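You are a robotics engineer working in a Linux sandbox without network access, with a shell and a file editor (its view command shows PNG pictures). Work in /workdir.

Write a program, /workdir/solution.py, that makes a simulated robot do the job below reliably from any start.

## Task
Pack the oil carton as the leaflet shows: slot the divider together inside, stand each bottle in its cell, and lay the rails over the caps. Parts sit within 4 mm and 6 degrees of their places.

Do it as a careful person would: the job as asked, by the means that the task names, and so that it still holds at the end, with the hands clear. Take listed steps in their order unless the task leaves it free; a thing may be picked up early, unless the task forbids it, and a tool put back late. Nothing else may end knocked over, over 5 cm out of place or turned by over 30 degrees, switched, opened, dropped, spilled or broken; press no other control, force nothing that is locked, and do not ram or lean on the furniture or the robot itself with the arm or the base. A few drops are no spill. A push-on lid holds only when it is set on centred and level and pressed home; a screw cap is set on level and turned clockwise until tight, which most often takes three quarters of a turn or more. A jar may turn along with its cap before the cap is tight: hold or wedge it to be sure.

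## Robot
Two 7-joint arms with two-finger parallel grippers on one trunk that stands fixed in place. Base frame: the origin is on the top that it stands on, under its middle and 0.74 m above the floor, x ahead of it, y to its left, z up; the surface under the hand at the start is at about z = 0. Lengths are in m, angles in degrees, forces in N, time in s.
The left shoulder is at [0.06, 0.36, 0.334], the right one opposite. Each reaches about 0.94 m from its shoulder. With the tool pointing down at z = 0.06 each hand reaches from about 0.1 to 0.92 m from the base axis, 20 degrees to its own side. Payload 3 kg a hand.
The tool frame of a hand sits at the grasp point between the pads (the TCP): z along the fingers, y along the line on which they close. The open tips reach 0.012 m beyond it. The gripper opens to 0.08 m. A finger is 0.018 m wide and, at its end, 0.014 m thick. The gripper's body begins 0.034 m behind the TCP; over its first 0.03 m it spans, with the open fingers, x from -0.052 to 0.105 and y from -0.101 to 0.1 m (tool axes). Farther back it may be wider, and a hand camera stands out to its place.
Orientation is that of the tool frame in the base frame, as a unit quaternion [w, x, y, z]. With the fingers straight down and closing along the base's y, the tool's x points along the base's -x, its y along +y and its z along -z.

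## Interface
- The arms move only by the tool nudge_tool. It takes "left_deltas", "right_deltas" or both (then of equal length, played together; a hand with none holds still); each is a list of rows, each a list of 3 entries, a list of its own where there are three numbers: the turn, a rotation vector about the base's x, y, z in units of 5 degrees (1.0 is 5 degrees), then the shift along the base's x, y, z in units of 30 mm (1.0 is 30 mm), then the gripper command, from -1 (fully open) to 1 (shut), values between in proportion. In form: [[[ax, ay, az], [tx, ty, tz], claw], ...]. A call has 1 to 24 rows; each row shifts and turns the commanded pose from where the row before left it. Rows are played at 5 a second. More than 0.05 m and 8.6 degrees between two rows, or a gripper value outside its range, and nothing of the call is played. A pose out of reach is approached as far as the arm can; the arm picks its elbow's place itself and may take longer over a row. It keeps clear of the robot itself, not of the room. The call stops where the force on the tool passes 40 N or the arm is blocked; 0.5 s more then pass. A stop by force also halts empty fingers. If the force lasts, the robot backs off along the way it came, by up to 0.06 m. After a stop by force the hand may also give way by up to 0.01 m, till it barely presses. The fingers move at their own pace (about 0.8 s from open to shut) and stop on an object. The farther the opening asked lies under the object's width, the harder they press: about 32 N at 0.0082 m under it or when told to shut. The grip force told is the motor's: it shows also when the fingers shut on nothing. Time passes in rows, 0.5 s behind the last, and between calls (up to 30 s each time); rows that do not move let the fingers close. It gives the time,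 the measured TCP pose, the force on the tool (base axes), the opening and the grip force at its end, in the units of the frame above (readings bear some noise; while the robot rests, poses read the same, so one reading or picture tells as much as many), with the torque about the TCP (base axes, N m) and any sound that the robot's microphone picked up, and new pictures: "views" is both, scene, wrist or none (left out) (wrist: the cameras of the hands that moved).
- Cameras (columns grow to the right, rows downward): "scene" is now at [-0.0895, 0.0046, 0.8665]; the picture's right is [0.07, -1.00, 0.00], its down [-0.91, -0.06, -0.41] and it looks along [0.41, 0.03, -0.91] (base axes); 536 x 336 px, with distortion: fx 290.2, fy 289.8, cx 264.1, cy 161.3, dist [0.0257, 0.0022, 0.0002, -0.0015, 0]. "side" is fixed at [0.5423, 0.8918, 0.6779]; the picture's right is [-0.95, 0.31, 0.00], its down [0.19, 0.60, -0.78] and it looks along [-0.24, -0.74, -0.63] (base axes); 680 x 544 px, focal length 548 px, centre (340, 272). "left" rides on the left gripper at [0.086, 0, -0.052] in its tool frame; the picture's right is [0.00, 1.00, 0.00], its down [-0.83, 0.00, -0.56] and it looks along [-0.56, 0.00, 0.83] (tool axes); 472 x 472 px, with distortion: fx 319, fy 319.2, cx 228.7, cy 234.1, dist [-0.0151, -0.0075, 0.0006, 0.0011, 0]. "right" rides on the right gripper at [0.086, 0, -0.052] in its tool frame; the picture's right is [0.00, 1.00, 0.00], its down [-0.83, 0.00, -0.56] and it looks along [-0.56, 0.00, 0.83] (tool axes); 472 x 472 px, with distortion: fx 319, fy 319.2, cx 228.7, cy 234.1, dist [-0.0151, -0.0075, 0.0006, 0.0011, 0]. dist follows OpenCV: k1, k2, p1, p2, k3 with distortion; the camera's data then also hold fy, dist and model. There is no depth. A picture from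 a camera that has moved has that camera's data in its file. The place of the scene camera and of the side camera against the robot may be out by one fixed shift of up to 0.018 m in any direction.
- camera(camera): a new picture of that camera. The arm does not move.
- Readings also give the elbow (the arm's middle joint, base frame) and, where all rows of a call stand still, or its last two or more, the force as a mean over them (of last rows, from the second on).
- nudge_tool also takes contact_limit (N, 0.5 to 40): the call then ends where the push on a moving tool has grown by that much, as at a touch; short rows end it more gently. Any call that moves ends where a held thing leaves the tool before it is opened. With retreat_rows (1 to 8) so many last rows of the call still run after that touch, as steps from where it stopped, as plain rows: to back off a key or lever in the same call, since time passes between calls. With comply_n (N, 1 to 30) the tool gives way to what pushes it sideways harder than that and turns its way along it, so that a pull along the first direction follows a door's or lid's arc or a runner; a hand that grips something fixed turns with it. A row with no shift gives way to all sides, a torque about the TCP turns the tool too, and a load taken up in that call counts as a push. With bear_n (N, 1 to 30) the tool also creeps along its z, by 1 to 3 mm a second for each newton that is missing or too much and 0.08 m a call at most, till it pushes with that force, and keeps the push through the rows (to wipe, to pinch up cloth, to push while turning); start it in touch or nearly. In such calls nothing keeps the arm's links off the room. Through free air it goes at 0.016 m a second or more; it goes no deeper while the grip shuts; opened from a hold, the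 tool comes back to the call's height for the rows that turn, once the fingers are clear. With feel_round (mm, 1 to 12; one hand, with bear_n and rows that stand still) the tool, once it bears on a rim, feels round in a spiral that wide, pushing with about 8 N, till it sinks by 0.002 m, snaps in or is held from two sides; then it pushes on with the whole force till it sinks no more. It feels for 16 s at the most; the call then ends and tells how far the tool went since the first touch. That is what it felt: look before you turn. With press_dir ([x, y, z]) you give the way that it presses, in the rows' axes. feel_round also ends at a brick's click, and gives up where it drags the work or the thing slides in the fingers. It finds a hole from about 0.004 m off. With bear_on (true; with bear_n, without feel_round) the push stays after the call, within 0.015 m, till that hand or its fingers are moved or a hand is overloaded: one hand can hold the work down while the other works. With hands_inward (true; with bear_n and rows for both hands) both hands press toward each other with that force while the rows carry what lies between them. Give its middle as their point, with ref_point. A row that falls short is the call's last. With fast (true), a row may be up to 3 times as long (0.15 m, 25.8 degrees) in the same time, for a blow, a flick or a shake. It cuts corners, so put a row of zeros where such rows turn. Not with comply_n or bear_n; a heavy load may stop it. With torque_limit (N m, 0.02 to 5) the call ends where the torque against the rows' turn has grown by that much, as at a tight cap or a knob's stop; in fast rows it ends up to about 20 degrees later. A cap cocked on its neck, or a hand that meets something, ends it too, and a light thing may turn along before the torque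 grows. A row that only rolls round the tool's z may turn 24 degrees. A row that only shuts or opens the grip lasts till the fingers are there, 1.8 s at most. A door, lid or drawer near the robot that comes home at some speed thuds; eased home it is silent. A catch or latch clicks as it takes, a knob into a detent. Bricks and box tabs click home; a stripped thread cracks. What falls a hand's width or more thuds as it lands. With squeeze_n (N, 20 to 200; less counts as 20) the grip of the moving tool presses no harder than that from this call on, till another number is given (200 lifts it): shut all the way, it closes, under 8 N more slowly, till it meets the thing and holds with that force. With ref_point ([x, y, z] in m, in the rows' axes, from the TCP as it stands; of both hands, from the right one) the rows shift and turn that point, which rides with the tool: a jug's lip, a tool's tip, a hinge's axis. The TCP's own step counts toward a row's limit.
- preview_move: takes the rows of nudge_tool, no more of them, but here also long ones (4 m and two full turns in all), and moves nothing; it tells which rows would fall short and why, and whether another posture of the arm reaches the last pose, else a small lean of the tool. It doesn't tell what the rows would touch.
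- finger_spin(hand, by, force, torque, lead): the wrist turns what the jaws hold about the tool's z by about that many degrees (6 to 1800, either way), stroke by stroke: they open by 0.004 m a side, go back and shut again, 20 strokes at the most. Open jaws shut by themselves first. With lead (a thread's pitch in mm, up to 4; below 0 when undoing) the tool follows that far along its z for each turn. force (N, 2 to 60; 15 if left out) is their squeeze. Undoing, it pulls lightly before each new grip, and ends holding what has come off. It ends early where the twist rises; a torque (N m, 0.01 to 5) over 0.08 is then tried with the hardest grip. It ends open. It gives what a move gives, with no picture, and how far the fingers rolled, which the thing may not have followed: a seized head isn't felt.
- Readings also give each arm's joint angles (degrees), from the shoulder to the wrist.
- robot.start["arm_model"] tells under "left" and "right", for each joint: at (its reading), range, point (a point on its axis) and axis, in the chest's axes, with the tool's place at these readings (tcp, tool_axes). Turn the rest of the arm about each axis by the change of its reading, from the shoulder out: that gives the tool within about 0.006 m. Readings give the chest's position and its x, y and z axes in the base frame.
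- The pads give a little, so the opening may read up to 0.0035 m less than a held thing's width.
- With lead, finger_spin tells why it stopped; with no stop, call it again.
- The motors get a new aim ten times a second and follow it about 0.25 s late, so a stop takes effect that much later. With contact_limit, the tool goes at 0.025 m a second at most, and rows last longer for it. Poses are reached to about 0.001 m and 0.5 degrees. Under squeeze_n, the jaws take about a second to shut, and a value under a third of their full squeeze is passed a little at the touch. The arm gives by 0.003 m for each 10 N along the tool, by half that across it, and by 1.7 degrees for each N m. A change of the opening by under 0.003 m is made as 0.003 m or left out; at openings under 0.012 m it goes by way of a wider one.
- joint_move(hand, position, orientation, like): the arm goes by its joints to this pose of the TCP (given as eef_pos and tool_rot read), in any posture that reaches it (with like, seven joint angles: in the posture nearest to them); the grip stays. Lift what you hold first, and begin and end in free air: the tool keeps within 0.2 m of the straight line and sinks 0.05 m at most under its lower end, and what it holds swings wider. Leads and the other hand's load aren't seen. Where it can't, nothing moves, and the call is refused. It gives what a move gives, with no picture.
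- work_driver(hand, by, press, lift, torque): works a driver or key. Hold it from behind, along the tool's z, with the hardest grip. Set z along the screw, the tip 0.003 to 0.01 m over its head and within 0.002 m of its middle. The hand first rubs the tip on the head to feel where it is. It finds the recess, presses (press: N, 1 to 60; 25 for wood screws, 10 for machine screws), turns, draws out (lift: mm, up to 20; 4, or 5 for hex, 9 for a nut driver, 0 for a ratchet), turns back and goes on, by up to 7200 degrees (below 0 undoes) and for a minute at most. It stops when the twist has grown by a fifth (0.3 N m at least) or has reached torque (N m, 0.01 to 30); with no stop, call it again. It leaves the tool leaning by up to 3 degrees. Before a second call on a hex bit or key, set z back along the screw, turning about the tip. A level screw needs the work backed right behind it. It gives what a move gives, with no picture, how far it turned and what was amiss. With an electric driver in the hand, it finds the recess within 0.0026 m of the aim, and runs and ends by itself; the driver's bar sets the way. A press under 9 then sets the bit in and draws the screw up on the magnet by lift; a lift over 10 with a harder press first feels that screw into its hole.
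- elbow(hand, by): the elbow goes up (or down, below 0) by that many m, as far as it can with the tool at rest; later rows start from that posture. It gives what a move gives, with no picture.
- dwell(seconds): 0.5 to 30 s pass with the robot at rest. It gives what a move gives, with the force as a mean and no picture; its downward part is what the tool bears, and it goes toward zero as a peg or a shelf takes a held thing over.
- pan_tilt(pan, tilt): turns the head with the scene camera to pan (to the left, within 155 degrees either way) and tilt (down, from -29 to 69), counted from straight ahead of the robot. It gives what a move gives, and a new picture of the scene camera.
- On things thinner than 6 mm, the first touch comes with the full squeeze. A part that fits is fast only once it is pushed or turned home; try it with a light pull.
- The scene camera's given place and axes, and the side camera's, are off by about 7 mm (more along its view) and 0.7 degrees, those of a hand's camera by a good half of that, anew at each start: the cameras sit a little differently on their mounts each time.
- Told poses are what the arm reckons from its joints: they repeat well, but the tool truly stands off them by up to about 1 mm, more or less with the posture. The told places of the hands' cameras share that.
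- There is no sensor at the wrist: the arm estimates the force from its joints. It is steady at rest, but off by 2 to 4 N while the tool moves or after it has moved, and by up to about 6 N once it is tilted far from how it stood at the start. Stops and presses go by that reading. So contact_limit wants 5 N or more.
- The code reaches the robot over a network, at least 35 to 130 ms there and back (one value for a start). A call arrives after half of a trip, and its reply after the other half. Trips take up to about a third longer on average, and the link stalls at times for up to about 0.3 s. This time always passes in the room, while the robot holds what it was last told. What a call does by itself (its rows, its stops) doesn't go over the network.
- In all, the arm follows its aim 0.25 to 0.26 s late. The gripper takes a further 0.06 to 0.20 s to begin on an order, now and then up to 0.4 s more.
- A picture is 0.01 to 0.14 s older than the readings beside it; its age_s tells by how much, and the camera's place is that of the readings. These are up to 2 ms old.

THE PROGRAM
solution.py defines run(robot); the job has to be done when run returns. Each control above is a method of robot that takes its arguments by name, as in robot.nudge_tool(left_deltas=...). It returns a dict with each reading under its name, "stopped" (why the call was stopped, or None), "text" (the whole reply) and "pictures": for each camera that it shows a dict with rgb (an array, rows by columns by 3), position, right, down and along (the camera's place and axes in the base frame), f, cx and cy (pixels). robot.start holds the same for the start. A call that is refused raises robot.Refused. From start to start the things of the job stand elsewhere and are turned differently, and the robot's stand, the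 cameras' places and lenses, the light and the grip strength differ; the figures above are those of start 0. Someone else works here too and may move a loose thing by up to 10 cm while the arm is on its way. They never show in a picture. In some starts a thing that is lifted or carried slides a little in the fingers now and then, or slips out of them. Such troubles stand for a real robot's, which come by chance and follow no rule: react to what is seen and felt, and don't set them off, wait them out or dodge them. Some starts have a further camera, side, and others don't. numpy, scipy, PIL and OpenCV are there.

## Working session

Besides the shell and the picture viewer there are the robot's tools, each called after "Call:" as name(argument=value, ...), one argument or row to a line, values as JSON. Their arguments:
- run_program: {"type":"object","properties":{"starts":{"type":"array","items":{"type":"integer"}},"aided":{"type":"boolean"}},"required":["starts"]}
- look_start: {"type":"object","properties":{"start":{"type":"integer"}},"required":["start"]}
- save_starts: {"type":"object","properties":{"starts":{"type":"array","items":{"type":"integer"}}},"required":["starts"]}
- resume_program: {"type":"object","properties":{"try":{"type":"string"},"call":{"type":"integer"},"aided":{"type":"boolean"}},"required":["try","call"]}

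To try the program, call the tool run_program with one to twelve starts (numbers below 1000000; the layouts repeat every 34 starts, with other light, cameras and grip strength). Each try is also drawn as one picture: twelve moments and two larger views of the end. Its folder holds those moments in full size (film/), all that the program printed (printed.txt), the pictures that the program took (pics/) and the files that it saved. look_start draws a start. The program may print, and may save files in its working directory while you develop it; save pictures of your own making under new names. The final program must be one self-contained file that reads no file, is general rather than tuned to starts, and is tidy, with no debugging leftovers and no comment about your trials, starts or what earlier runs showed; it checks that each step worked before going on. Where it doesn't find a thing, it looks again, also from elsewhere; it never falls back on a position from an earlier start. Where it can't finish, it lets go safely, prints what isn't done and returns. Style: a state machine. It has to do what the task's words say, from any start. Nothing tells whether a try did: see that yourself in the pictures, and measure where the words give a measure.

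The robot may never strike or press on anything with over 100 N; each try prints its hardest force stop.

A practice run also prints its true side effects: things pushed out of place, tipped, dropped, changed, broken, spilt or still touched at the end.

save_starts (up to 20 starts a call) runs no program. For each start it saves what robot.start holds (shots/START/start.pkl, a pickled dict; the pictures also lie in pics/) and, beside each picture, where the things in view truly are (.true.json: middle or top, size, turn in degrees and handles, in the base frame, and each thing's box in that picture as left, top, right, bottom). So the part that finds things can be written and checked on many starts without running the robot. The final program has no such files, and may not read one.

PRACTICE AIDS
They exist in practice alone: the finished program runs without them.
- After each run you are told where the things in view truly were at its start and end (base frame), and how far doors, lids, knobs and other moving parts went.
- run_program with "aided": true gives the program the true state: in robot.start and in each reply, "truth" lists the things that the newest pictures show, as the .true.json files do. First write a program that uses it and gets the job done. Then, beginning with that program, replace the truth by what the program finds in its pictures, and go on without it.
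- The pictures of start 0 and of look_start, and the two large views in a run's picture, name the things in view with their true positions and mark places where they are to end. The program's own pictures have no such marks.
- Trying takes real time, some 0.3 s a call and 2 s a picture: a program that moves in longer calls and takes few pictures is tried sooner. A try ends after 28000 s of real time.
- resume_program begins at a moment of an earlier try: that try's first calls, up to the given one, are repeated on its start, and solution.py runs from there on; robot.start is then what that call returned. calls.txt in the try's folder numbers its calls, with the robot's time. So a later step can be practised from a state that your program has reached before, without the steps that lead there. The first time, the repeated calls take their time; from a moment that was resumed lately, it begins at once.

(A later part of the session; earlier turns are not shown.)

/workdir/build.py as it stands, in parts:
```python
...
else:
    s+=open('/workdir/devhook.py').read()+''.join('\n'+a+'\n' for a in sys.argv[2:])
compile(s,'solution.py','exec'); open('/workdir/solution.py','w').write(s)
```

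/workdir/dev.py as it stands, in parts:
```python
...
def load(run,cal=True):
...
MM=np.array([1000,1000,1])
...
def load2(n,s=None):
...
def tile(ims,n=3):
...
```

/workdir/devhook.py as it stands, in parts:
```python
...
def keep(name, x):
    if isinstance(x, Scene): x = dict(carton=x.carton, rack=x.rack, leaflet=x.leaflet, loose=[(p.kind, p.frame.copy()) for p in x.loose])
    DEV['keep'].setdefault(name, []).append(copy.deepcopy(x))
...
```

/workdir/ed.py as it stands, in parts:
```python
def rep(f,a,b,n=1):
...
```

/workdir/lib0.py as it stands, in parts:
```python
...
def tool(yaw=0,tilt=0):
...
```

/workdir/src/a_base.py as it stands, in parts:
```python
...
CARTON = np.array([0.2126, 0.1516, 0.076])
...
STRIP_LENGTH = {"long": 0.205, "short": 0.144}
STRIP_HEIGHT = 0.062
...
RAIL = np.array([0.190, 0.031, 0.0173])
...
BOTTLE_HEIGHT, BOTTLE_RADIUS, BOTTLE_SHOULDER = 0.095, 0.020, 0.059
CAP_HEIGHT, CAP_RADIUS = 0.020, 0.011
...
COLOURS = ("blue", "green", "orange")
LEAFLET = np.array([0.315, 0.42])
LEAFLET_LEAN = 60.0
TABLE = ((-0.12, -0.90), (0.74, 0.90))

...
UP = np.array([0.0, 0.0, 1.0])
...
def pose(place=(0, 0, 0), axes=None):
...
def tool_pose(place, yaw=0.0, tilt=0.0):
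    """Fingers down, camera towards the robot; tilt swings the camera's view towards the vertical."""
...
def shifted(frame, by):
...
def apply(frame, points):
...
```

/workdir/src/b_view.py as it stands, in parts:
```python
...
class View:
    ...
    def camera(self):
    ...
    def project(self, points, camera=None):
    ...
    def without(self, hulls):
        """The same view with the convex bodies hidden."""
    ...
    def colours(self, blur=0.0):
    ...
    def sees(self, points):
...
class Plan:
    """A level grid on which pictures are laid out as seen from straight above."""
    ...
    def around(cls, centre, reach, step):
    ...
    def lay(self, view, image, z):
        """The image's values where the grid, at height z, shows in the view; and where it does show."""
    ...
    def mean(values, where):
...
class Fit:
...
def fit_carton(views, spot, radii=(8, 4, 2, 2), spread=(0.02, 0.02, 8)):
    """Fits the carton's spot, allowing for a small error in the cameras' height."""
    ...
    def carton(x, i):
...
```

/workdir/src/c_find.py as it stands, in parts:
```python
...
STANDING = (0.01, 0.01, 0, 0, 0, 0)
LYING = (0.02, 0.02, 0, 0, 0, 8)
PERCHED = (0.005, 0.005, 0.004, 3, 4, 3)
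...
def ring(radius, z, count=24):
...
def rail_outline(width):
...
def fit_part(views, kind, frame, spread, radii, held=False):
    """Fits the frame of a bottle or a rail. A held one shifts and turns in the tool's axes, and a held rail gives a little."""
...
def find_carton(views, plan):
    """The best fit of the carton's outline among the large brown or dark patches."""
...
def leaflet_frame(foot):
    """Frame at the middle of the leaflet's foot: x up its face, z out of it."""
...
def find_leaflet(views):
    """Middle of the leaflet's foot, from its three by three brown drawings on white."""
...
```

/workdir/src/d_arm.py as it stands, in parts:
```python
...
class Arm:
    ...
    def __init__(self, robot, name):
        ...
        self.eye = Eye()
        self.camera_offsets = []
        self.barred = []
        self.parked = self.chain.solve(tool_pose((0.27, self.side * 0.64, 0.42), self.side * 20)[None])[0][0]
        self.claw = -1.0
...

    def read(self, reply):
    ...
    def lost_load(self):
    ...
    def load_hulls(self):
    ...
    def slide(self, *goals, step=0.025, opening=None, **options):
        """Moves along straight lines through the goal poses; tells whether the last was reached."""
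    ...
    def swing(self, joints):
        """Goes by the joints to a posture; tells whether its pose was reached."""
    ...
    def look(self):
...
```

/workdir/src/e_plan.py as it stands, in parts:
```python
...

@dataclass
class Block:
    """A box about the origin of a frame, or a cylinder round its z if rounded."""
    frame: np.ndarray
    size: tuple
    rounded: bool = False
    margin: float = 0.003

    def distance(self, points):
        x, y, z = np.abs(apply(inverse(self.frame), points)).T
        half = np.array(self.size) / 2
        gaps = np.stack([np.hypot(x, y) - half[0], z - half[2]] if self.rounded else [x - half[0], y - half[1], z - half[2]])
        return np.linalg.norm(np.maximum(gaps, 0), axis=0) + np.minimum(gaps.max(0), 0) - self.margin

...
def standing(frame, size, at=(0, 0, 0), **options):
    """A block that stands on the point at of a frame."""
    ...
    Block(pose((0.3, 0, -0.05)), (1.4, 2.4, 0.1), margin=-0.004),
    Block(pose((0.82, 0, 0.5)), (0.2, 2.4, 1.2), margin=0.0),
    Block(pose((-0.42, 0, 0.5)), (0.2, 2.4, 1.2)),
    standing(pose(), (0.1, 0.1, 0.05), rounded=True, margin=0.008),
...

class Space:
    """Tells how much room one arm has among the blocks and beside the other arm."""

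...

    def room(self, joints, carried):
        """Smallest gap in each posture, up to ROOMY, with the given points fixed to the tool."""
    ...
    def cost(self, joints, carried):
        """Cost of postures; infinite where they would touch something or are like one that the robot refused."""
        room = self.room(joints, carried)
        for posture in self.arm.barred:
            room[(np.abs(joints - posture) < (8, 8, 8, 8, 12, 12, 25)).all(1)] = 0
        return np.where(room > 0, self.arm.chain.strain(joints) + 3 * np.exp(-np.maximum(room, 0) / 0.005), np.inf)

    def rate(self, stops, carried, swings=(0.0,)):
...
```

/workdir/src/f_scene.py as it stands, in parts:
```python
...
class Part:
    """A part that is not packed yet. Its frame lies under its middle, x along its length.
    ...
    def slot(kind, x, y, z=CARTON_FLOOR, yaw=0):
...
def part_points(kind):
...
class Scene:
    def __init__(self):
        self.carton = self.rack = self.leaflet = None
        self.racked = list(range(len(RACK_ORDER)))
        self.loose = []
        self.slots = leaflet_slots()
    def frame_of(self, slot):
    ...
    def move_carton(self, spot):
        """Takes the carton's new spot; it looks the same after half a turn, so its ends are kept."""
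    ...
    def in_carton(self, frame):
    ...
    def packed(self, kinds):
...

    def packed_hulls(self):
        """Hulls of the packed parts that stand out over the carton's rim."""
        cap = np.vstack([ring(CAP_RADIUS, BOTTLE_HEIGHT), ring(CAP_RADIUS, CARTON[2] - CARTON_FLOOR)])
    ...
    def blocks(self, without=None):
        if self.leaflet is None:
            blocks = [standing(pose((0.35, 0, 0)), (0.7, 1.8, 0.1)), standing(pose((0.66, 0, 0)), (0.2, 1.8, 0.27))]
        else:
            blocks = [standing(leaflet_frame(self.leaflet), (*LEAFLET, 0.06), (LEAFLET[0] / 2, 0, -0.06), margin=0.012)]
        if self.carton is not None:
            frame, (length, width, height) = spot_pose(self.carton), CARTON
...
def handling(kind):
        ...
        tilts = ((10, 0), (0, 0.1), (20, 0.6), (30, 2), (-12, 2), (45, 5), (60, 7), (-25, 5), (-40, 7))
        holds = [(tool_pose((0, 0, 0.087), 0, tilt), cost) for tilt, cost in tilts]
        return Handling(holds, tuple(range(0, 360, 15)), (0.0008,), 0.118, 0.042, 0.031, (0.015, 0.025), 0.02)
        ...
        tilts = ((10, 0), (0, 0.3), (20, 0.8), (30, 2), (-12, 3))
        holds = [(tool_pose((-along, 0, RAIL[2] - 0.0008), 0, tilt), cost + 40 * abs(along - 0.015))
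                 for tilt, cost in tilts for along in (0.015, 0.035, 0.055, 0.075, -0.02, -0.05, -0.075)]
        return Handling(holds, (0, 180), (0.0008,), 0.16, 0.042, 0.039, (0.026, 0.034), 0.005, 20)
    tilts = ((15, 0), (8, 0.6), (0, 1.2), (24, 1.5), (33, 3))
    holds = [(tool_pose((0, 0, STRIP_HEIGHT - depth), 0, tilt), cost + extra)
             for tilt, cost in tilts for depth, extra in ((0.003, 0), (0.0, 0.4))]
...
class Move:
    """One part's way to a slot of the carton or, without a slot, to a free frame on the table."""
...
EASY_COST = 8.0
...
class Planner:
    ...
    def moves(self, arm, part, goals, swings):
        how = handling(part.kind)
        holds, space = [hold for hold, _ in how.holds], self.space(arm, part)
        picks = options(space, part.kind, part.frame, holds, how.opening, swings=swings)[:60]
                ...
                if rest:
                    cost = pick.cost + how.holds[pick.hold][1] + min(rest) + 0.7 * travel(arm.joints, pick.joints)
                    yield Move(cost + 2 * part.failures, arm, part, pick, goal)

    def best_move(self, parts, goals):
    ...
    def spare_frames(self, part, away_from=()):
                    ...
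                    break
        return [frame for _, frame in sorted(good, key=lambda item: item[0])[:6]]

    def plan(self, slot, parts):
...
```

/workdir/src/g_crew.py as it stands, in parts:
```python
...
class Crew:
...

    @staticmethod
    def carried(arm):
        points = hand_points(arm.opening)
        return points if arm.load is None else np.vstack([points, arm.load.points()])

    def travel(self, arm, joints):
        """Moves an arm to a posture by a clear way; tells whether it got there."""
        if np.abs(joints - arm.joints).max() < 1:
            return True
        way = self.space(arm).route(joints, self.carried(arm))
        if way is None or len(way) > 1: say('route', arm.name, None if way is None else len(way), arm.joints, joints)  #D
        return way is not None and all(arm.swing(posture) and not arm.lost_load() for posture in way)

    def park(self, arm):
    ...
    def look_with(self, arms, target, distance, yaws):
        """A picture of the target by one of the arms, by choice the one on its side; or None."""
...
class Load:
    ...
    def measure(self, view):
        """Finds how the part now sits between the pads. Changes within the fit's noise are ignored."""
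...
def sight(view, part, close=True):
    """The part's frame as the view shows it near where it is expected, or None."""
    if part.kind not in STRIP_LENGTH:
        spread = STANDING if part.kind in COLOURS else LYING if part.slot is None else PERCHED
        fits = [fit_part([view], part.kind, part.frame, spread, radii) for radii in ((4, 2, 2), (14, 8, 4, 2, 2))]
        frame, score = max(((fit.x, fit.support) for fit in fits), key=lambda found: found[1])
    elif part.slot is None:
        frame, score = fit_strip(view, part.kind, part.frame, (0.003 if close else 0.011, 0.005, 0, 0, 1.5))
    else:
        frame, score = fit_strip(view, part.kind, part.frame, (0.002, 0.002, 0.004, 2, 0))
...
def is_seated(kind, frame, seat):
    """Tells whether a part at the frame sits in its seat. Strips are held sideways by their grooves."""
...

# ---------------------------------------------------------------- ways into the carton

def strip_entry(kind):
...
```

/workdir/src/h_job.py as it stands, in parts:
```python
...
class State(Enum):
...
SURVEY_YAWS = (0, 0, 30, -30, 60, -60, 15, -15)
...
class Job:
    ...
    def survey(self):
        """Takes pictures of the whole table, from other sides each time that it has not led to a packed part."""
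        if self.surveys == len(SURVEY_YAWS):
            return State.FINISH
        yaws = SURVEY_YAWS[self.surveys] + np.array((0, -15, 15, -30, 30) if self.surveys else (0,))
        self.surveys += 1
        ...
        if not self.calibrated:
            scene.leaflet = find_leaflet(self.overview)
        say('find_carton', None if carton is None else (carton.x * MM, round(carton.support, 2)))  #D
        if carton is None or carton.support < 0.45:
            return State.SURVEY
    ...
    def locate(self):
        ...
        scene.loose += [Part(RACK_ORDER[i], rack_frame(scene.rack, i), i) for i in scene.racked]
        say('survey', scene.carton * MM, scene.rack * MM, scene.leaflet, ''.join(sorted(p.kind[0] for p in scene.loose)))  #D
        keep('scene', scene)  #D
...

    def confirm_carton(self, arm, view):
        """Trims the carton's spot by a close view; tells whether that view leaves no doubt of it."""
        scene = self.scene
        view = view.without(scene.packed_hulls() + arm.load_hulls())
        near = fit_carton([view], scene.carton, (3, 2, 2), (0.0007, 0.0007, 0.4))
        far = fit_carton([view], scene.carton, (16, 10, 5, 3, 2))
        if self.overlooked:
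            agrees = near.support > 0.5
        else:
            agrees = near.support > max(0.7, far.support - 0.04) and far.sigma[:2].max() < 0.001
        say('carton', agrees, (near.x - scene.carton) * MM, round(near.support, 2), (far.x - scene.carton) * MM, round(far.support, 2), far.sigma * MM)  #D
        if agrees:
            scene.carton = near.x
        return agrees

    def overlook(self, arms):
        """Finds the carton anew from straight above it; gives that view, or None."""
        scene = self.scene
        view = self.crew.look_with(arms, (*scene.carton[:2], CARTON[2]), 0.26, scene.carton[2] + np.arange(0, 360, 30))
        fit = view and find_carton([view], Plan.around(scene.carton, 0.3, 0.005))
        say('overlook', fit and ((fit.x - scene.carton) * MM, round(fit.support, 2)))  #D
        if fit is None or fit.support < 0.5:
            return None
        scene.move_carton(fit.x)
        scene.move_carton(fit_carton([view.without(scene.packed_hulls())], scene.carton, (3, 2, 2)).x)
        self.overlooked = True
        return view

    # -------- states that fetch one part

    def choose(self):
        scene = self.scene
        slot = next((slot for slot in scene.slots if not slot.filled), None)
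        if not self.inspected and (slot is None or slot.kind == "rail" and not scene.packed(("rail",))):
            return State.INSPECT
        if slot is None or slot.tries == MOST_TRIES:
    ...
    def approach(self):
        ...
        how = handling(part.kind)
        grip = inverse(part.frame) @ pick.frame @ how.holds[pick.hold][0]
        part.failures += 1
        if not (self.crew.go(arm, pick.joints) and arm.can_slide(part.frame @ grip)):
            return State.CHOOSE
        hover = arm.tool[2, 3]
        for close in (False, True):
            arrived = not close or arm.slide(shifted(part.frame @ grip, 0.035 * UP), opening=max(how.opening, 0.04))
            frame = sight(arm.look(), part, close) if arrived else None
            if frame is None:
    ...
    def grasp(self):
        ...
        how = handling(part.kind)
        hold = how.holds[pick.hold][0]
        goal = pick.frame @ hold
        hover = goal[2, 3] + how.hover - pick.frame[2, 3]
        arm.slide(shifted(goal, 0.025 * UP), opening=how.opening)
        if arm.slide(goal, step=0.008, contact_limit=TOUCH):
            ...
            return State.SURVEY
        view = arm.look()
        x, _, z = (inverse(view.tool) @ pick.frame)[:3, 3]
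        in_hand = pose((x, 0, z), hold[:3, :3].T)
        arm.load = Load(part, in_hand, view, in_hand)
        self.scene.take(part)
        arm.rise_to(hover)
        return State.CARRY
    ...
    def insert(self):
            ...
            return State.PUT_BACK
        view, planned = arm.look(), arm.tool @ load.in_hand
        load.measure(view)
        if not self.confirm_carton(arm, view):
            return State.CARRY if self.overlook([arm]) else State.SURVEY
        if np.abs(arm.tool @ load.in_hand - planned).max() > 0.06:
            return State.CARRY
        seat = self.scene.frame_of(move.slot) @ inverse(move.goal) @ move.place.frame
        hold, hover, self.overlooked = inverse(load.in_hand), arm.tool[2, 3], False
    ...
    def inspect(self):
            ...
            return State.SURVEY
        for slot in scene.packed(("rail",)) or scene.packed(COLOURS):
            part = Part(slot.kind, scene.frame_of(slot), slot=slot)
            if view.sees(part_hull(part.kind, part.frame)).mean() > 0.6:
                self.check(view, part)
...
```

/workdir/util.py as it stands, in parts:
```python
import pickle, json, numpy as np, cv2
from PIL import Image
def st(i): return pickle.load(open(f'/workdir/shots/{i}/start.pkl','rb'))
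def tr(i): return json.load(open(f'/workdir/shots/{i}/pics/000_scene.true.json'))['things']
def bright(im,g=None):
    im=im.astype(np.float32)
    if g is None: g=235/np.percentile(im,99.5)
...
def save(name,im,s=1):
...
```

View /workdir/v/a.png

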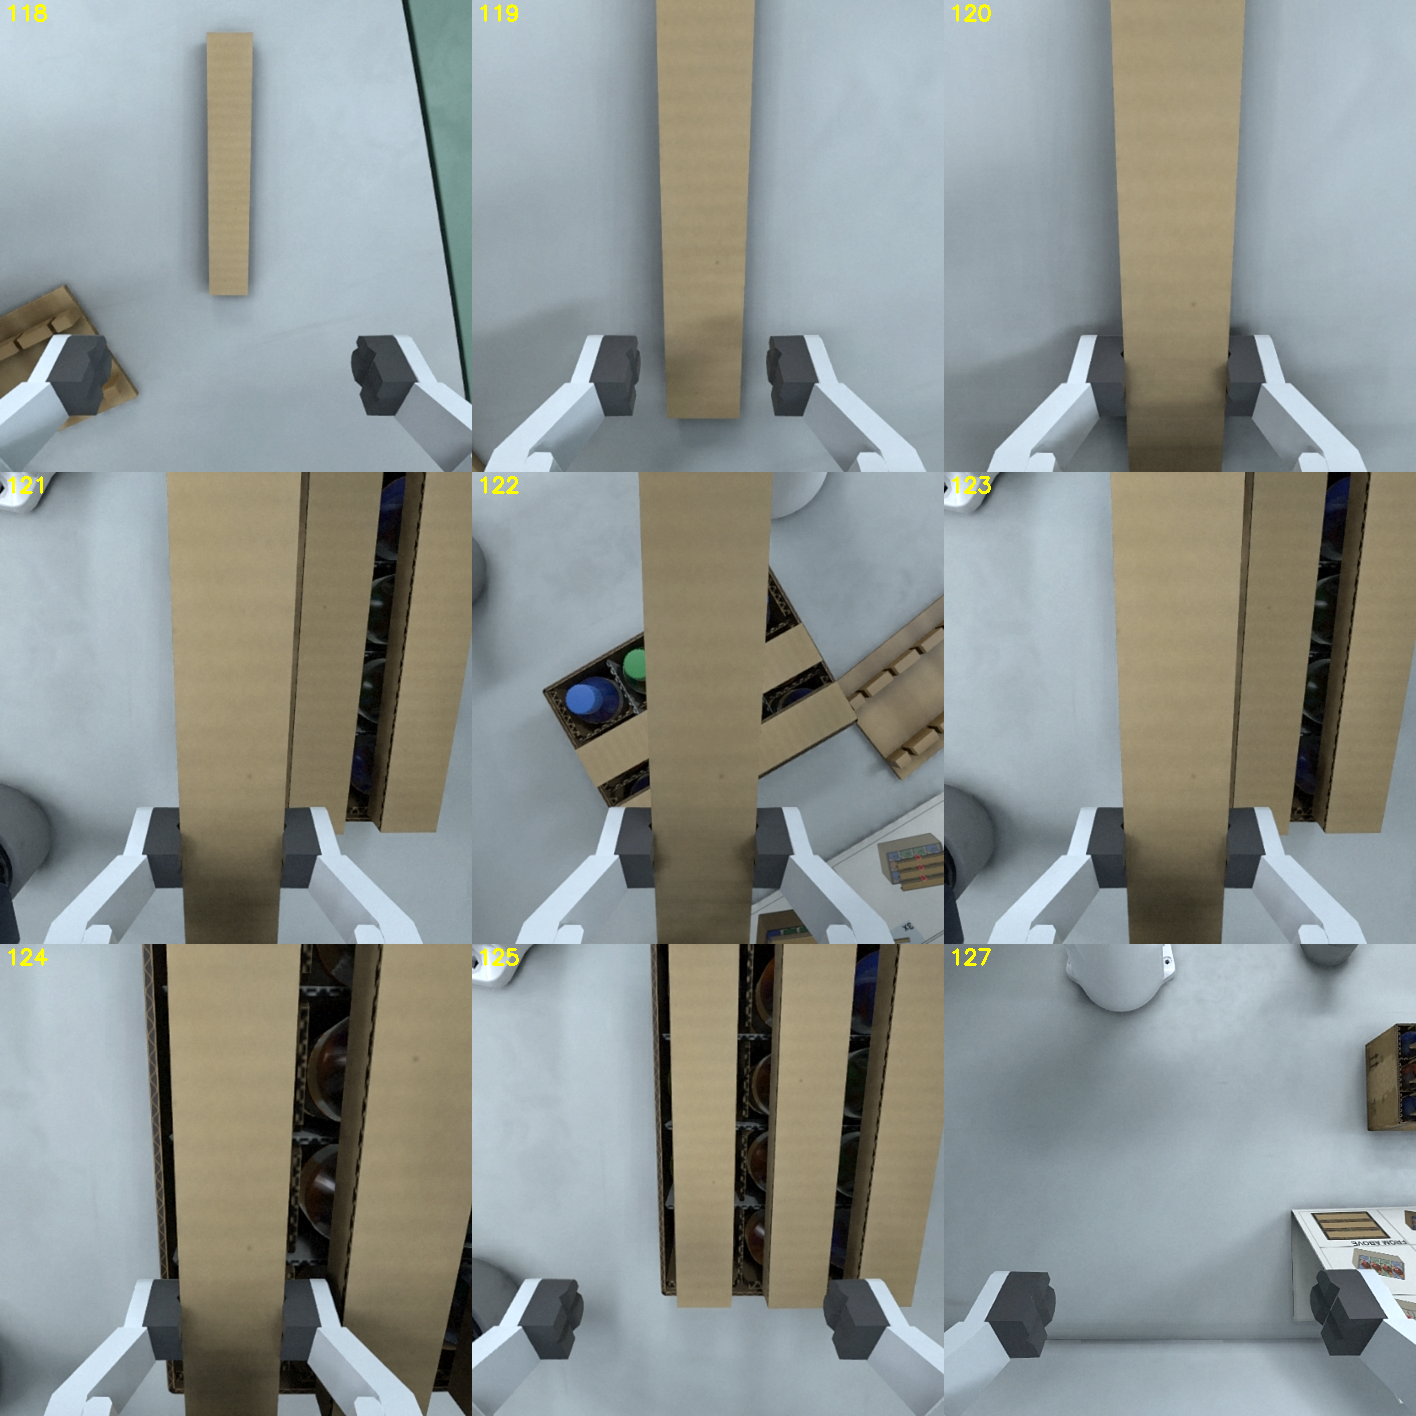

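```bash
cd /workdir && export OMP_NUM_THREADS=1 && cat > t2.py <<'E'
import glob,re
H=[(t,a) for t in (10,0,20,30,-12) for a in (15,35,55,75,-20,-50,-75)]
for f in sorted(glob.glob('runs/01[12]_start*/out.txt')):
    out=[];cur=None
    for l in open(f):
        w=l.split()
        if len(w)<3: continue
        if w[2]=='plan':
            cur=None
            if w[3]=='rail': cur=[w[4][0],w[5],H[int(w[7])],'slot' if w[-1]=='slot' else 'aside',[]]; out.append(cur)
        elif cur and w[2]=='grip': cur.append(w[-1])
        elif cur and w[2]=='held':
            n=[float(x) for x in re.findall(r'-?\d+\.\d*',l)]
            if len(cur[4])<3: cur[4].append((n[0],round(n[5])))
    print(f.split('/')[1]); [print('   ',*c) for c in out]
E
python t2.py
```

```text
011_start12
    l 6.2 (30, 15) slot [(0.98, 0), (1.0, 0)] 0.0299
    l 6.7 (20, 15) slot [(1.0, 4), (1.0, 4), (1.0, 2)] 0.0295
    l 6.1 (20, 15) slot []
    l 6.7 (20, 15) slot [(0.98, 1), (1.0, 0), (1.0, 1)] 0.0293
    l 6.3 (20, 15) slot [(0.98, 2), (1.0, 0), (1.0, 2)] 0.0293
    l 14.0 (-12, 75) slot [(0.97, -1)] 0.0297
    l 13.6 (-12, 75) slot [(1.0, 4)] 0.0298
    l 13.6 (-12, 75) slot [(1.0, 0)] 0.0297
    l 13.7 (-12, 75) slot [(0.97, -1)] 0.0298
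    l 13.9 (-12, 75) slot [(1.0, -1)] 0.0298
    l 14.0 (-12, 75) slot [(1.0, 0)] 0.0298
    l 14.2 (-12, 75) slot [(1.0, 0)] 0.0297
    l 14.6 (-12, 75) slot [(1.0, 10)] 0.0297
    l 15.0 (-12, 75) slot [(1.0, 0)] 0.0297
    l 15.3 (-12, 75) slot [(1.0, -1)] 0.0297
    l 15.6 (-12, 75) slot [] 0.0298
011_start3
    l 4.5 (20, 15) slot [(0.95, 1), (1.0, 0)] 0.0293
    l 5.2 (10, 15) slot [(0.93, 0), (1.0, 0)] 0.0289
    l 7.3 (10, 15) slot [(0.88, 1), (1.0, 0)] 0.0289
    l 9.2 (10, 15) slot [(0.93, 0), (0.98, 0)] 0.0289
    l 11.2 (10, 15) slot [(0.93, 1), (1.0, 0)] 0.0289
    l 13.2 (10, 15) slot [(0.93, 1), (0.98, 0)] 0.0289
    l 15.2 (10, 15) slot [(0.93, 0), (1.0, 0)] 0.0289
    l 17.3 (10, 15) slot [(0.93, 1), (0.98, 0)] 0.0285
    l 19.2 (10, 15) slot [(0.93, 1), (1.0, 0)] 0.0285
    l 21.2 (10, 15) slot [(0.93, 1), (1.0, 0)] 0.0285
    l 23.3 (10, 15) slot [(0.93, 1), (1.0, 0)] 0.0285
    l 25.3 (10, 15) slot [(0.9, 1), (1.0, 0)] 0.0285
012_start103
    l 6.3 (20, 15) slot [(0.73, 0), (0.86, 0)] 0.0291
    l 8.0 (30, 15) slot [(1.0, 0), (0.82, 0)] 0.03
    l 12.1 (30, 55) slot [(0.92, 0), (0.96, 1)] 0.03
012_start108
    l 3.9 (10, 15) slot [(1.0, 0), (1.0, 0)] 0.0298
    l 8.2 (0, 55) slot [(0.92, 0), (0.89, 0)] 0.0295
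    l 10.5 (30, 15) slot [(0.58, 0), (0.59, 0)] 0.0288
    l 11.4 (30, -20) slot []
    l 10.1 (30, -20) slot [(0.97, 0), (0.97, -5), (0.97, -7)] 0.0282
012_start110
    l 3.7 (10, 15) slot [(1.0, 0), (0.89, 0)] 0.0293
    l 5.4 (20, 15) slot [(0.95, 0), (0.93, 0)] 0.0299
    r 7.3 (30, 15) slot [(0.91, 0), (0.95, 0), (1.0, 0)] 0.0296
012_start113
    l 9.0 (30, -50) slot [(0.94, 0), (1.0, 0)] 0.0301
    l 10.0 (30, 15) slot [(1.0, 0), (1.0, 0)] 0.0299
    l 9.6 (10, 15) aside [(0.98, 6)] 0.0299
    r 9.0 (0, -75) slot [(0.51, 0), (0.51, 0), (0.59, -1)] 0.0298
    r 8.6 (0, -75) slot [(0.63, 0), (0.65, -5), (0.59, -5)] 0.0299
012_start115
    l 7.9 (20, -50) slot [] 0.0296
    l 8.0 (20, -50) slot [(1.0, 0), (1.0, 0)] 0.0296
    l 7.8 (10, 15) slot [(0.73, 0), (0.69, 0), (0.71, 0)] 0.0293
    l 10.8 (30, -20) slot [(0.97, 0), (0.89, 0), (0.95, 0)] 0.0296
    l 10.1 (30, -20) slot [(0.76, 0), (0.92, 0), (0.89, 0)] 0.0293
012_start116
    l 6.1 (30, 15) slot [(0.74, 0), (0.69, 0)] 0.0297
    l 7.4 (10, 15) slot [(0.63, 0), (0.56, 0)] 0.0297
    l 9.8 (20, -50) slot [(0.84, 0), (0.94, 0), (1.0, 0)] 0.0287
012_start117
    l 4.6 (20, 15) slot [(0.76, 0), (0.95, 0)] 0.0293
    l 6.6 (20, 15) slot [(0.91, 0), (0.98, 0)] 0.0296
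    l 10.3 (20, -20) slot [(0.86, -13), (0.98, -18), (0.95, -21)] 0.0299
    l 9.4 (20, -20) slot [(0.88, 0), (0.88, 0)] 0.0293
    r 9.3 (10, 75) slot [(0.84, 0), (1.0, 0)] 0.029
    l 10.1 (20, -20) slot [(0.91, -2), (1.0, -2), (0.94, -7)] 0.0287
012_start118
    l 3.3 (10, 15) slot [(0.63, 0), (0.98, 0)] 0.0293
    l 6.5 (0, 15) slot [(0.58, 0), (0.76, 0)] 0.0293
    l 8.6 (30, 15) slot [(0.93, 0), (0.98, 0), (1.0, 0)] 0.0295
012_start119
    l 3.9 (10, 15) slot [(0.95, 0), (1.0, 0)] 0.0292
    l 6.0 (10, 15) slot [(0.7, 0), (0.77, 0)] 0.0292
    l 6.5 (10, 15) slot [(0.63, 0), (1.0, 0)] 0.0288
012_start120
    l 5.1 (10, 15) slot [(0.98, 0), (0.95, 0)] 0.0299
    l 8.0 (30, 15) slot [(0.88, 0), (0.92, 0)] 0.0299
    l 10.4 (20, -50) slot [(1.0, -28), (0.98, -29), (0.91, -29)] 0.0299
012_start121
    l 3.1 (10, 15) slot [(0.72, 0), (0.89, 0)] 0.0299
    l 4.5 (10, 15) slot [(0.67, 0), (0.89, 0)] 0.03
    r 7.3 (30, 15) slot [(0.95, 0), (0.9, 0), (1.0, 0)] 0.0296
012_start122
    r 5.5 (20, 15) slot [(0.95, 0), (0.87, 0)] 0.0295
    l 8.1 (10, 55) slot [(0.86, 0), (1.0, 0)] 0.03
    l 10.8 (10, -75) slot []
    l 10.0 (30, 15) slot [(0.95, 0), (0.98, 0), (1.0, 0)] 0.03
    l 13.6 (30, -75) slot [(0.84, 0), (1.0, 0), (1.0, 0)] 0.03
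```

```bash
cd /workdir && export OMP_NUM_THREADS=1 && cat > t3.py <<'E'
from dev import *
ims=[]
for s in (103,108,110,113,115,116,117,118,119,120,121,122):
    V,D=load2(12,s); P=Plan((-0.3,-1.2),(1.0,1.2),0.006)
    tot=np.zeros(P.x.shape+(3,)); n=np.zeros(P.x.shape)
    for i in range(6):
        v=V[i]; val,sh=P.lay(v,v.colours(),0); tot+=val*sh[...,None]; n+=sh
    im=np.uint8(np.clip(tot/np.maximum(n,1)[...,None]*170,0,255)); im=np.ascontiguousarray(im.transpose(1,0,2)[::-1,::-1])
    for y in (-0.9,-0.75,0.75,0.9): c=int((1.2-y)/0.006); im[::4,c]=(255,0,0)
    cv2.putText(im,str(s),(5,20),0,0.6,(255,255,0),2); ims.append(im)
save('a',tile(ims,3))
E
python t3.py
```

```text
(no output)
```

View /workdir/v/a.png

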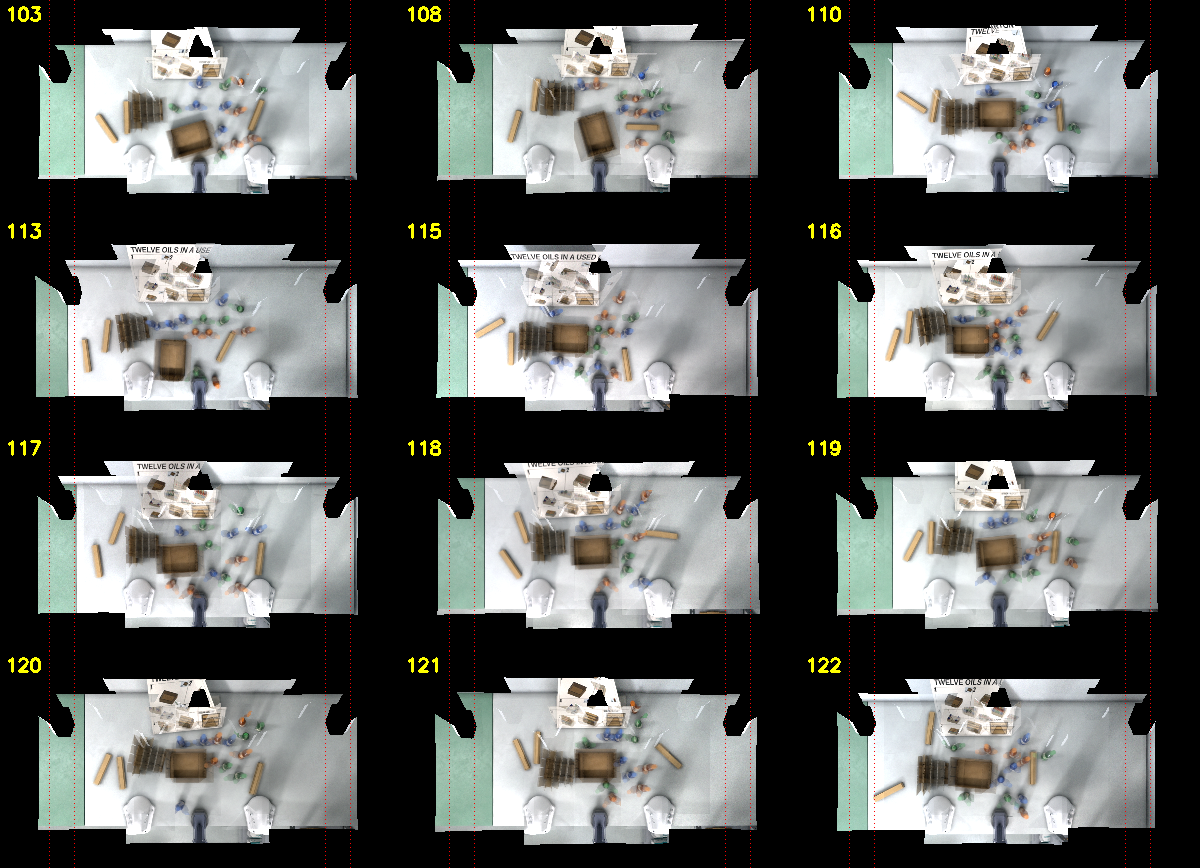

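```bash
cd /workdir && cat ed.py && cat sim.py && cat > p.py <<'E'
from ed import *
# ---- walls
rep('src/e_plan.py','''    Block(pose((0.82, 0, 0.5)), (0.2, 2.4, 1.2), margin=0.0),
''','''    Block(pose((0.3, -0.96, 0.5)), (1.4, 0.2, 1.2)),
''')
rep('src/f_scene.py','''        self.carton = self.rack = self.leaflet = None
''','''        self.carton = self.rack = self.leaflet = None
        self.wall = NEAREST_WALL
''')
rep('src/f_scene.py','''        if self.leaflet is None:
            blocks = [standing(pose((0.35, 0, 0)), (0.7, 1.8, 0.1)), standing(pose((0.66, 0, 0)), (0.2, 1.8, 0.27))]
        else:
            blocks = [standing(leaflet_frame(self.leaflet), (*LEAFLET, 0.06), (LEAFLET[0] / 2, 0, -0.06), margin=0.012)]
''','''        blocks = [standing(pose((self.wall + 0.1, 0, 0)), (0.2, 2.4, 1.2), margin=0.015)]
        if self.leaflet is None:
            blocks += [standing(pose((0.35, 0, 0)), (0.7, 1.8, 0.1)), standing(pose((0.66, 0, 0)), (0.2, 1.8, 0.27))]
        else:
            blocks += [standing(leaflet_frame(self.leaflet), (*LEAFLET, 0.06), (LEAFLET[0] / 2, 0, -0.06), margin=0.012)]
''')
rep('src/a_base.py','''TABLE = (''','''NEAREST_WALL = 0.69
TABLE = (''')
open('src/c_find.py','a').write('''

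def find_wall(views, leaflet):
    """How far ahead the wall stands, from the shadow line along its foot on both sides of the leaflet."""
    plan = Plan((0.62, -0.7), (0.80, 0.7), 0.002)
    total = count = 0
    for view in views:
        light, shown = plan.lay(view, view.log_light, 0)
        shown = shown[:, 4:] & shown[:, :-4] & (np.abs(plan.y[:, 4:] - leaflet[1]) > 0.3)
        total, count = total + (np.clip(light[:, 4:] - light[:, :-4], -0.2, 0.2) * shown).sum(0), count + shown.sum(0)
    rise = total / (count + 50)
    return plan.x[0, rise.argmax()] if rise.max() > 0.05 else NEAREST_WALL
''')
rep('src/h_job.py','''            scene.leaflet = find_leaflet(self.overview)
''','''            scene.leaflet = find_leaflet(self.overview)
            scene.wall = find_wall(self.overview, scene.leaflet)
''')
rep('src/h_job.py',"scene.leaflet, ''.join","scene.leaflet, scene.wall, ''.join")
rep('src/devhook.py' if __import__('os').path.exists('src/devhook.py') else 'devhook.py',"leaflet=x.leaflet,","leaflet=x.leaflet, wall=x.wall,")
# ---- bumps
rep('src/d_arm.py','''        self.barred = []
''','''        self.barred, self.bumps = [], []
''')
rep('src/g_crew.py','''        return way is not None and all(arm.swing(posture) and not arm.lost_load() for posture in way)
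''','''        for posture in way or ():
            start = arm.joints
            arrived = arm.swing(posture)
            if arm.stopped and not arm.lost_load():
                arm.bumps.append(arm.joints)
                arm.swing(start)
            if not arrived or arm.lost_load():
                return False
        return way is not None
''')
rep('src/e_plan.py','''        room = self.room(joints, carried)
        steps = np.arange(len(joints))
''','''        room = self.room(joints, carried)
        for posture in self.arm.bumps:
            room[is_like(joints, posture)] = 0
        steps = np.arange(len(joints))
''')
rep('src/e_plan.py','''        for posture in self.arm.barred:
            room[(np.abs(joints - posture) < (8, 8, 8, 8, 12, 12, 25)).all(1)] = 0
''','''        for posture in self.arm.barred + self.arm.bumps:
            room[is_like(joints, posture)] = 0
''')
rep('src/e_plan.py','''class Space:
''','''def is_like(joints, posture):
    return (np.abs(joints - posture) < (8, 8, 8, 8, 12, 12, 25)).all(1)


class Space:
''')
rep('src/e_plan.py','are like one that the robot refused','are like one that went wrong')
# ---- holds
rep('src/f_scene.py','''@dataclass
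class Handling:
    """How one kind of part is handled."""
    holds: list         # (pose of the tool in the part's frame, cost)
''','''@dataclass
class Hold:
    """A pose of the tool in a part's frame. The penalty is added to the cost when the part is to go into the carton."""
    frame: np.ndarray
    cost: float
    penalty: float = 0.0


@dataclass
class Handling:
    """How one kind of part is handled."""
    holds: list
''')
rep('src/f_scene.py','holds = [(tool_pose((0, 0, 0.087)','holds = [Hold(tool_pose((0, 0, 0.087)')
rep('src/f_scene.py','''        holds = [(tool_pose((-along, 0, RAIL[2] - 0.0008), 0, tilt), cost + 40 * abs(along - 0.015))
                 for tilt, cost in tilts for along in (0.015, 0.035, 0.055, 0.075, -0.02, -0.05, -0.075)]
''','''        places = ((0.015, 0), (0.035, 2), (0.055, 8), (0.075, 10), (-0.02, 10), (-0.05, 12), (-0.075, 14))
        holds = [Hold(tool_pose((-along, 0, RAIL[2] - 0.0008), 0, tilt), cost + 40 * abs(along - 0.015), penalty)
                 for tilt, cost in tilts for along, penalty in places]
''')
rep('src/f_scene.py','holds = [(tool_pose((0, 0, STRIP_HEIGHT - depth)','holds = [Hold(tool_pose((0, 0, STRIP_HEIGHT - depth)')
rep('src/f_scene.py','[hold for hold, _ in how.holds]','[hold.frame for hold in how.holds]')
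rep('src/f_scene.py','''                    cost = pick.cost + how.holds[pick.hold][1] + min(rest) + 0.7 * travel(arm.joints, pick.joints)
                    yield Move(cost + 2 * part.failures, arm, part, pick, goal)
''','''                    hold = how.holds[pick.hold]
                    cost = pick.cost + min(rest) + 0.7 * travel(arm.joints, pick.joints) + 2 * part.failures
                    yield Move(cost + hold.cost + hold.penalty * self.scene.in_carton(goal), arm, part, pick, goal)
''')
rep('src/f_scene.py','''        return [frame for _, frame in sorted(good, key=lambda item: item[0])[:6]]
''','''        good.sort(key=lambda item: item[0])
        return [frame for cost, frame in good[:6] if cost < max(EASY_COST, good[0][0] + 2)]
''')
rep('src/h_job.py','how.holds[pick.hold][0]\n        part','how.holds[pick.hold].frame\n        part')
rep('src/h_job.py','hold = how.holds[pick.hold][0]','hold = how.holds[pick.hold].frame')
E
python p.py
```

```text
def rep(f,a,b,n=1):
    f='/workdir/src/'+f; s=open(f).read()
    assert s.count(a)>=1 and (n==0 or s.count(a)==n),(f,s.count(a),a[:60])
    open(f,'w').write(s.replace(a,b))
def between(f,a,b,new):
    f='/workdir/src/'+f; s=open(f).read(); i=s.index(a); j=s.index(b,i+1) if b else len(s)
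    open(f,'w').write(s[:i]+new+s[j:])
# offline planning over the 34 layouts, from the true places (no rails)
from dev import *
import time
def say(*a): pass
for s in map(int,sys.argv[1:]):
    class R: start=st(s)
    arms=[Arm(R,h) for h in HANDS]; sc=Scene(); sc.leaflet=np.array([0.51,0.0]); T=tr(s)
    for t in T:
        if 'leaflet' in t['name']: print(t)
    sc.carton=truth(s,'carton')[0]
    lg=np.mean(truth(s,'long'),0)[:2]; sh=np.mean(truth(s,'short'),0)[:2]; d=unit(lg-sh)
    sc.rack=np.r_[sh+d*0.035,np.degrees(np.arctan2(d[1],d[0]))-90]
    sc.leaflet=np.array([0.53,sc.carton[1]*0+0.05])
    sc.loose=[Part(RACK_ORDER[i],rack_frame(sc.rack,i),i) for i in range(5)]+[Part(c,pose((*p[:2],0))) for c in COLOURS for p in truth(s,c)]
    sc.loose=[p for p in sc.loose if not (p.frame[0,3]>0.47 and abs(p.frame[1,3]-0.05)<0.27)]
    pl=Planner(arms,sc); out=[]; t0=time.time()
    for a in arms: a.joints=a.parked
    for slot in sc.slots:
        while not slot.filled:
            parts=[p for p in sc.loose if p.kind==slot.kind]
            if not parts: slot.filled=slot.kind!='rail'; break
            m=pl.plan(slot,parts)
            if m is None: out.append('NONE:%s%s'%(slot.kind,[p.frame[:2,3] for p in parts])); sc.loose.remove(parts[0]); slot.filled=True; break
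            out.append('%s%s%.0f%s'%(m.part.kind[0],m.arm.name[0].upper(),m.cost,'' if m.slot else '>h%d(%.2f %.2f)'%(m.pick.hold,*m.part.frame[:2,3])))
            m.arm.joints=m.pick.joints; o=arms[m.arm is arms[0]]; o.joints=o.parked
            if m.slot: slot.filled=True; sc.loose.remove(m.part)
            else: m.part.frame=m.goal; m.part.set_aside=True
    print(s,'%.0fs'%(time.time()-t0),' '.join(out),flush=True)Traceback (most recent call last):
  File "/workdir/p.py", line 3, in <module>
    rep('src/e_plan.py','''    Block(pose((0.82, 0, 0.5)), (0.2, 2.4, 1.2), margin=0.0),
    ~~~^^^^^^^^^^^^^^^^^^^^^^^^^^^^^^^^^^^^^^^^^^^^^^^^^^^^^^^^^^^^^^^^^^^^^^^^^^^^^^^^^
    ''','''    Block(pose((0.3, -0.96, 0.5)), (1.4, 0.2, 1.2)),
    ^^^^^^^^^^^^^^^^^^^^^^^^^^^^^^^^^^^^^^^^^^^^^^^^^^^^^^^^^^^
    ''')
    ^^^^
  File "/workdir/ed.py", line 2, in rep
    f='/workdir/src/'+f; s=open(f).read()
                           ~~~~^^^
FileNotFoundError: [Errno 2] No such file or directory: '/workdir/src/src/e_plan.py'
```

```bash
cd /workdir && cat > ed.py <<'E'
import os
def path(f): return next(p for p in ('/workdir/src/'+f,'/workdir/'+f) if os.path.exists(p))
def rep(f,a,b,n=1):
    f=path(f); s=open(f).read()
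    assert s.count(a)>=1 and (n==0 or s.count(a)==n),(f,s.count(a),a[:60])
    open(f,'w').write(s.replace(a,b))
def between(f,a,b,new):
    f=path(f); s=open(f).read(); i=s.index(a); j=s.index(b,i+1) if b else len(s)
    open(f,'w').write(s[:i]+new+s[j:])
E
python p.py && cat > p.py <<'E'
from ed import *
rep('f_scene.py','''    def packed_hulls(self):
''','''    def top_layer(self):
        """The packed rails, and the packed bottles that have no rail over them."""
        rails = self.packed(("rail",))
        bare = [slot for slot in self.packed(COLOURS) if all(rail.frame[1, 3] != slot.frame[1, 3] for rail in rails)]
        return [Part(slot.kind, self.frame_of(slot), slot=slot) for slot in rails + bare]

    def packed_hulls(self):
''')
between('g_crew.py','''    if part.kind not in STRIP_LENGTH:
        spread =''','''    elif part.slot is None:
        frame, score = fit_strip''','''    if part.kind not in STRIP_LENGTH:
        for spread in (STANDING,) if part.kind in COLOURS else (LYING,) if part.slot is None else (LYING, PERCHED):
            fits = [fit_part([view], part.kind, part.frame, spread, radii) for radii in ((4, 2, 2), (14, 8, 4, 2, 2))]
            frame, score = max(((fit.x, fit.support) for fit in fits), key=lambda found: found[1])
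            if score > 0.8:
                break
''')
rep('g_crew.py','''# ---------------------------------------------------------------- ways into the carton
''','''def shows_in_place(view, part):
    """Tells whether the view shows a good part of a packed bottle's or rail's top, and that where it was put."""
    top = ring(CAP_RADIUS, BOTTLE_HEIGHT) if part.kind in COLOURS else rail_outline(RAIL[1])[0]
    frame = sight(view, part) if view.sees(apply(part.frame, top)).mean() > 0.3 else None
    return frame is not None and is_seated(part.kind, frame, part.frame)


# ---------------------------------------------------------------- ways into the carton
''')
between('h_job.py','''    def confirm_carton(''','''    # -------- states that fetch''','''    def confirm_carton(self, arm, view):
        """Trims the carton's spot by a close view; tells whether that view leaves no doubt of it."""
        scene, view = self.scene, view.without(arm.load_hulls())
        rim = view.without(scene.packed_hulls())
        near = fit_carton([rim], scene.carton, (3, 2, 2), (0.0007, 0.0007, 0.4))
        far = fit_carton([rim], scene.carton, (16, 10, 5, 3, 2))
        if self.overlooked:
            agrees = near.support > 0.5
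        else:
            agrees = near.support > max(0.7, far.support - 0.04) and far.sigma[:2].max() < 0.001
        say('carton', agrees, (near.x - scene.carton) * MM, round(near.support, 2), (far.x - scene.carton) * MM, round(far.support, 2), far.sigma * MM)  #D
        if agrees:
            scene.carton = near.x
        elif self.move.part.kind == "rail":
            agrees = any(shows_in_place(view, part) for part in scene.top_layer())
        return agrees

    def overlook(self, arms):
        """Finds the carton anew from straight above it; gives that view, or None."""
        scene = self.scene
        view = self.crew.look_with(arms, (*scene.carton[:2], CARTON[2]), 0.26, scene.carton[2] + np.arange(0, 360, 30))
        if view is None:
            return None
        known, rough = scene.carton, find_carton([view], Plan.around(scene.carton, 0.3, 0.005))
        for start in [known] + ([rough.x] if rough else []):
            scene.move_carton(start)
            fit = fit_carton([view.without(scene.packed_hulls())], scene.carton, (6, 3, 2, 2))
            say('overlook', (fit.x - known) * MM, round(fit.support, 2), fit.sigma * MM)  #D
            if fit.support > 0.72 and fit.sigma[:2].max() < 0.001:
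                scene.carton, self.overlooked = fit.x, True
                return view
        scene.carton = known
        return None

''')
rep('h_job.py','''        if self.surveys == len(SURVEY_YAWS):
            return State.FINISH
''','''        if self.surveys == len(SURVEY_YAWS):
            return State.PUT_BACK if any(arm.load for arm in self.arms) else State.FINISH
''')
rep('h_job.py','''        hover = arm.tool[2, 3]
        arm.load.measure(arm.look())
        arm.slide(shifted(move.place.frame, 0.1 * UP)''','''        hover = arm.tool[2, 3]
        if not self.load_kept_still(arm, arm.look()):
            return State.CARRY
        arm.slide(shifted(move.place.frame, 0.1 * UP)''')
rep('h_job.py','''        view, planned = arm.look(), arm.tool @ load.in_hand
        load.measure(view)
        if not self.confirm_carton(arm, view):
            return State.CARRY if self.overlook([arm]) else State.SURVEY
        if np.abs(arm.tool @ load.in_hand - planned).max() > 0.06:
            return State.CARRY
''','''        view = arm.look()
        if not self.load_kept_still(arm, view):
            return State.CARRY
        if not self.confirm_carton(arm, view):
            return State.CARRY if self.overlook([arm]) else State.SURVEY
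''')
rep('h_job.py','''    @staticmethod
    def lower(''','''    @staticmethod
    def load_kept_still(arm, view):
        """Measures the held part; tells whether the arm's planned posture still suits it."""
        planned = arm.load.in_hand
        arm.load.measure(view)
        return np.abs(arm.load.in_hand - planned).max() < 0.06

    @staticmethod
    def lower(''')
rep('h_job.py','''        for slot in scene.packed(("rail",)) or scene.packed(COLOURS):
            part = Part(slot.kind, scene.frame_of(slot), slot=slot)
''','''        for part in scene.top_layer():
''')
E
python p.py && cat > t4.py <<'E'
# replay: overlook fits and top-layer confirm on run 12
from dev import *
def say(*a): pass
for s in (103,108,110,113,115,116,117,118,119,120,121,122):
    V,D=load2(12,s); o=[]
    sv=[V[i] for i in range(6)]; lf=find_leaflet(sv); print(s,'wall',round(find_wall(sv,lf),3),end=' ')
    for i in range(len(V)):
        m=D['views'][i]
        if m['kind']!='rail' and m['state']!='INSPECT' or m['state'] not in('INSERT','VERIFY','INSPECT'): continue
        v=V[i]; sc=Scene(); sc.carton=m['carton']
        for sl,f in zip(sc.slots,m['filled']): sl.filled=f
        if m['in_hand'] is not None: v=v.without([apply(v.tool@m['in_hand'],part_points('rail'))])
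        if v.camera[2,3]>0.29 and np.linalg.norm(v.project(np.r_[sc.carton[:2],0.076])-v.centre)<8:
            f=fit_carton([v.without(sc.packed_hulls())], sc.carton, (6, 3, 2, 2)); o.append('O%s%.2f/%.1f'%('h' if m['in_hand'] is not None else '',f.support,f.sigma[:2].max()*1000))
        else:
            n=sum(shows_in_place(v,p) for p in sc.top_layer())
            sc.carton=sc.carton+(0.02,0.015,0); n2=sum(shows_in_place(v,p) for p in sc.top_layer())
            o.append('%d|%d'%(n,n2))
    print(' '.join(o[:26]))
E
OMP_NUM_THREADS=1 python t4.py
```

```text
103 wall 0.748 Traceback (most recent call last):
  File "/workdir/t4.py", line 16, in <module>
    n=sum(shows_in_place(v,p) for p in sc.top_layer())
  File "/workdir/t4.py", line 16, in <genexpr>
    n=sum(shows_in_place(v,p) for p in sc.top_layer())
          ~~~~~~~~~~~~~~^^^^^
  File "built", line 1577, in shows_in_place
    frame = sight(view, part) if view.sees(apply(part.frame, top)).mean() > 0.3 else None
            ~~~~~^^^^^^^^^^^^
  File "built", line 1559, in sight
    say('sight', part.kind, round(score, 2), change[:3, 3] * 1000, turn_vector(change[:3, :3]))  #D
    ^^^
NameError: name 'say' is not defined
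```

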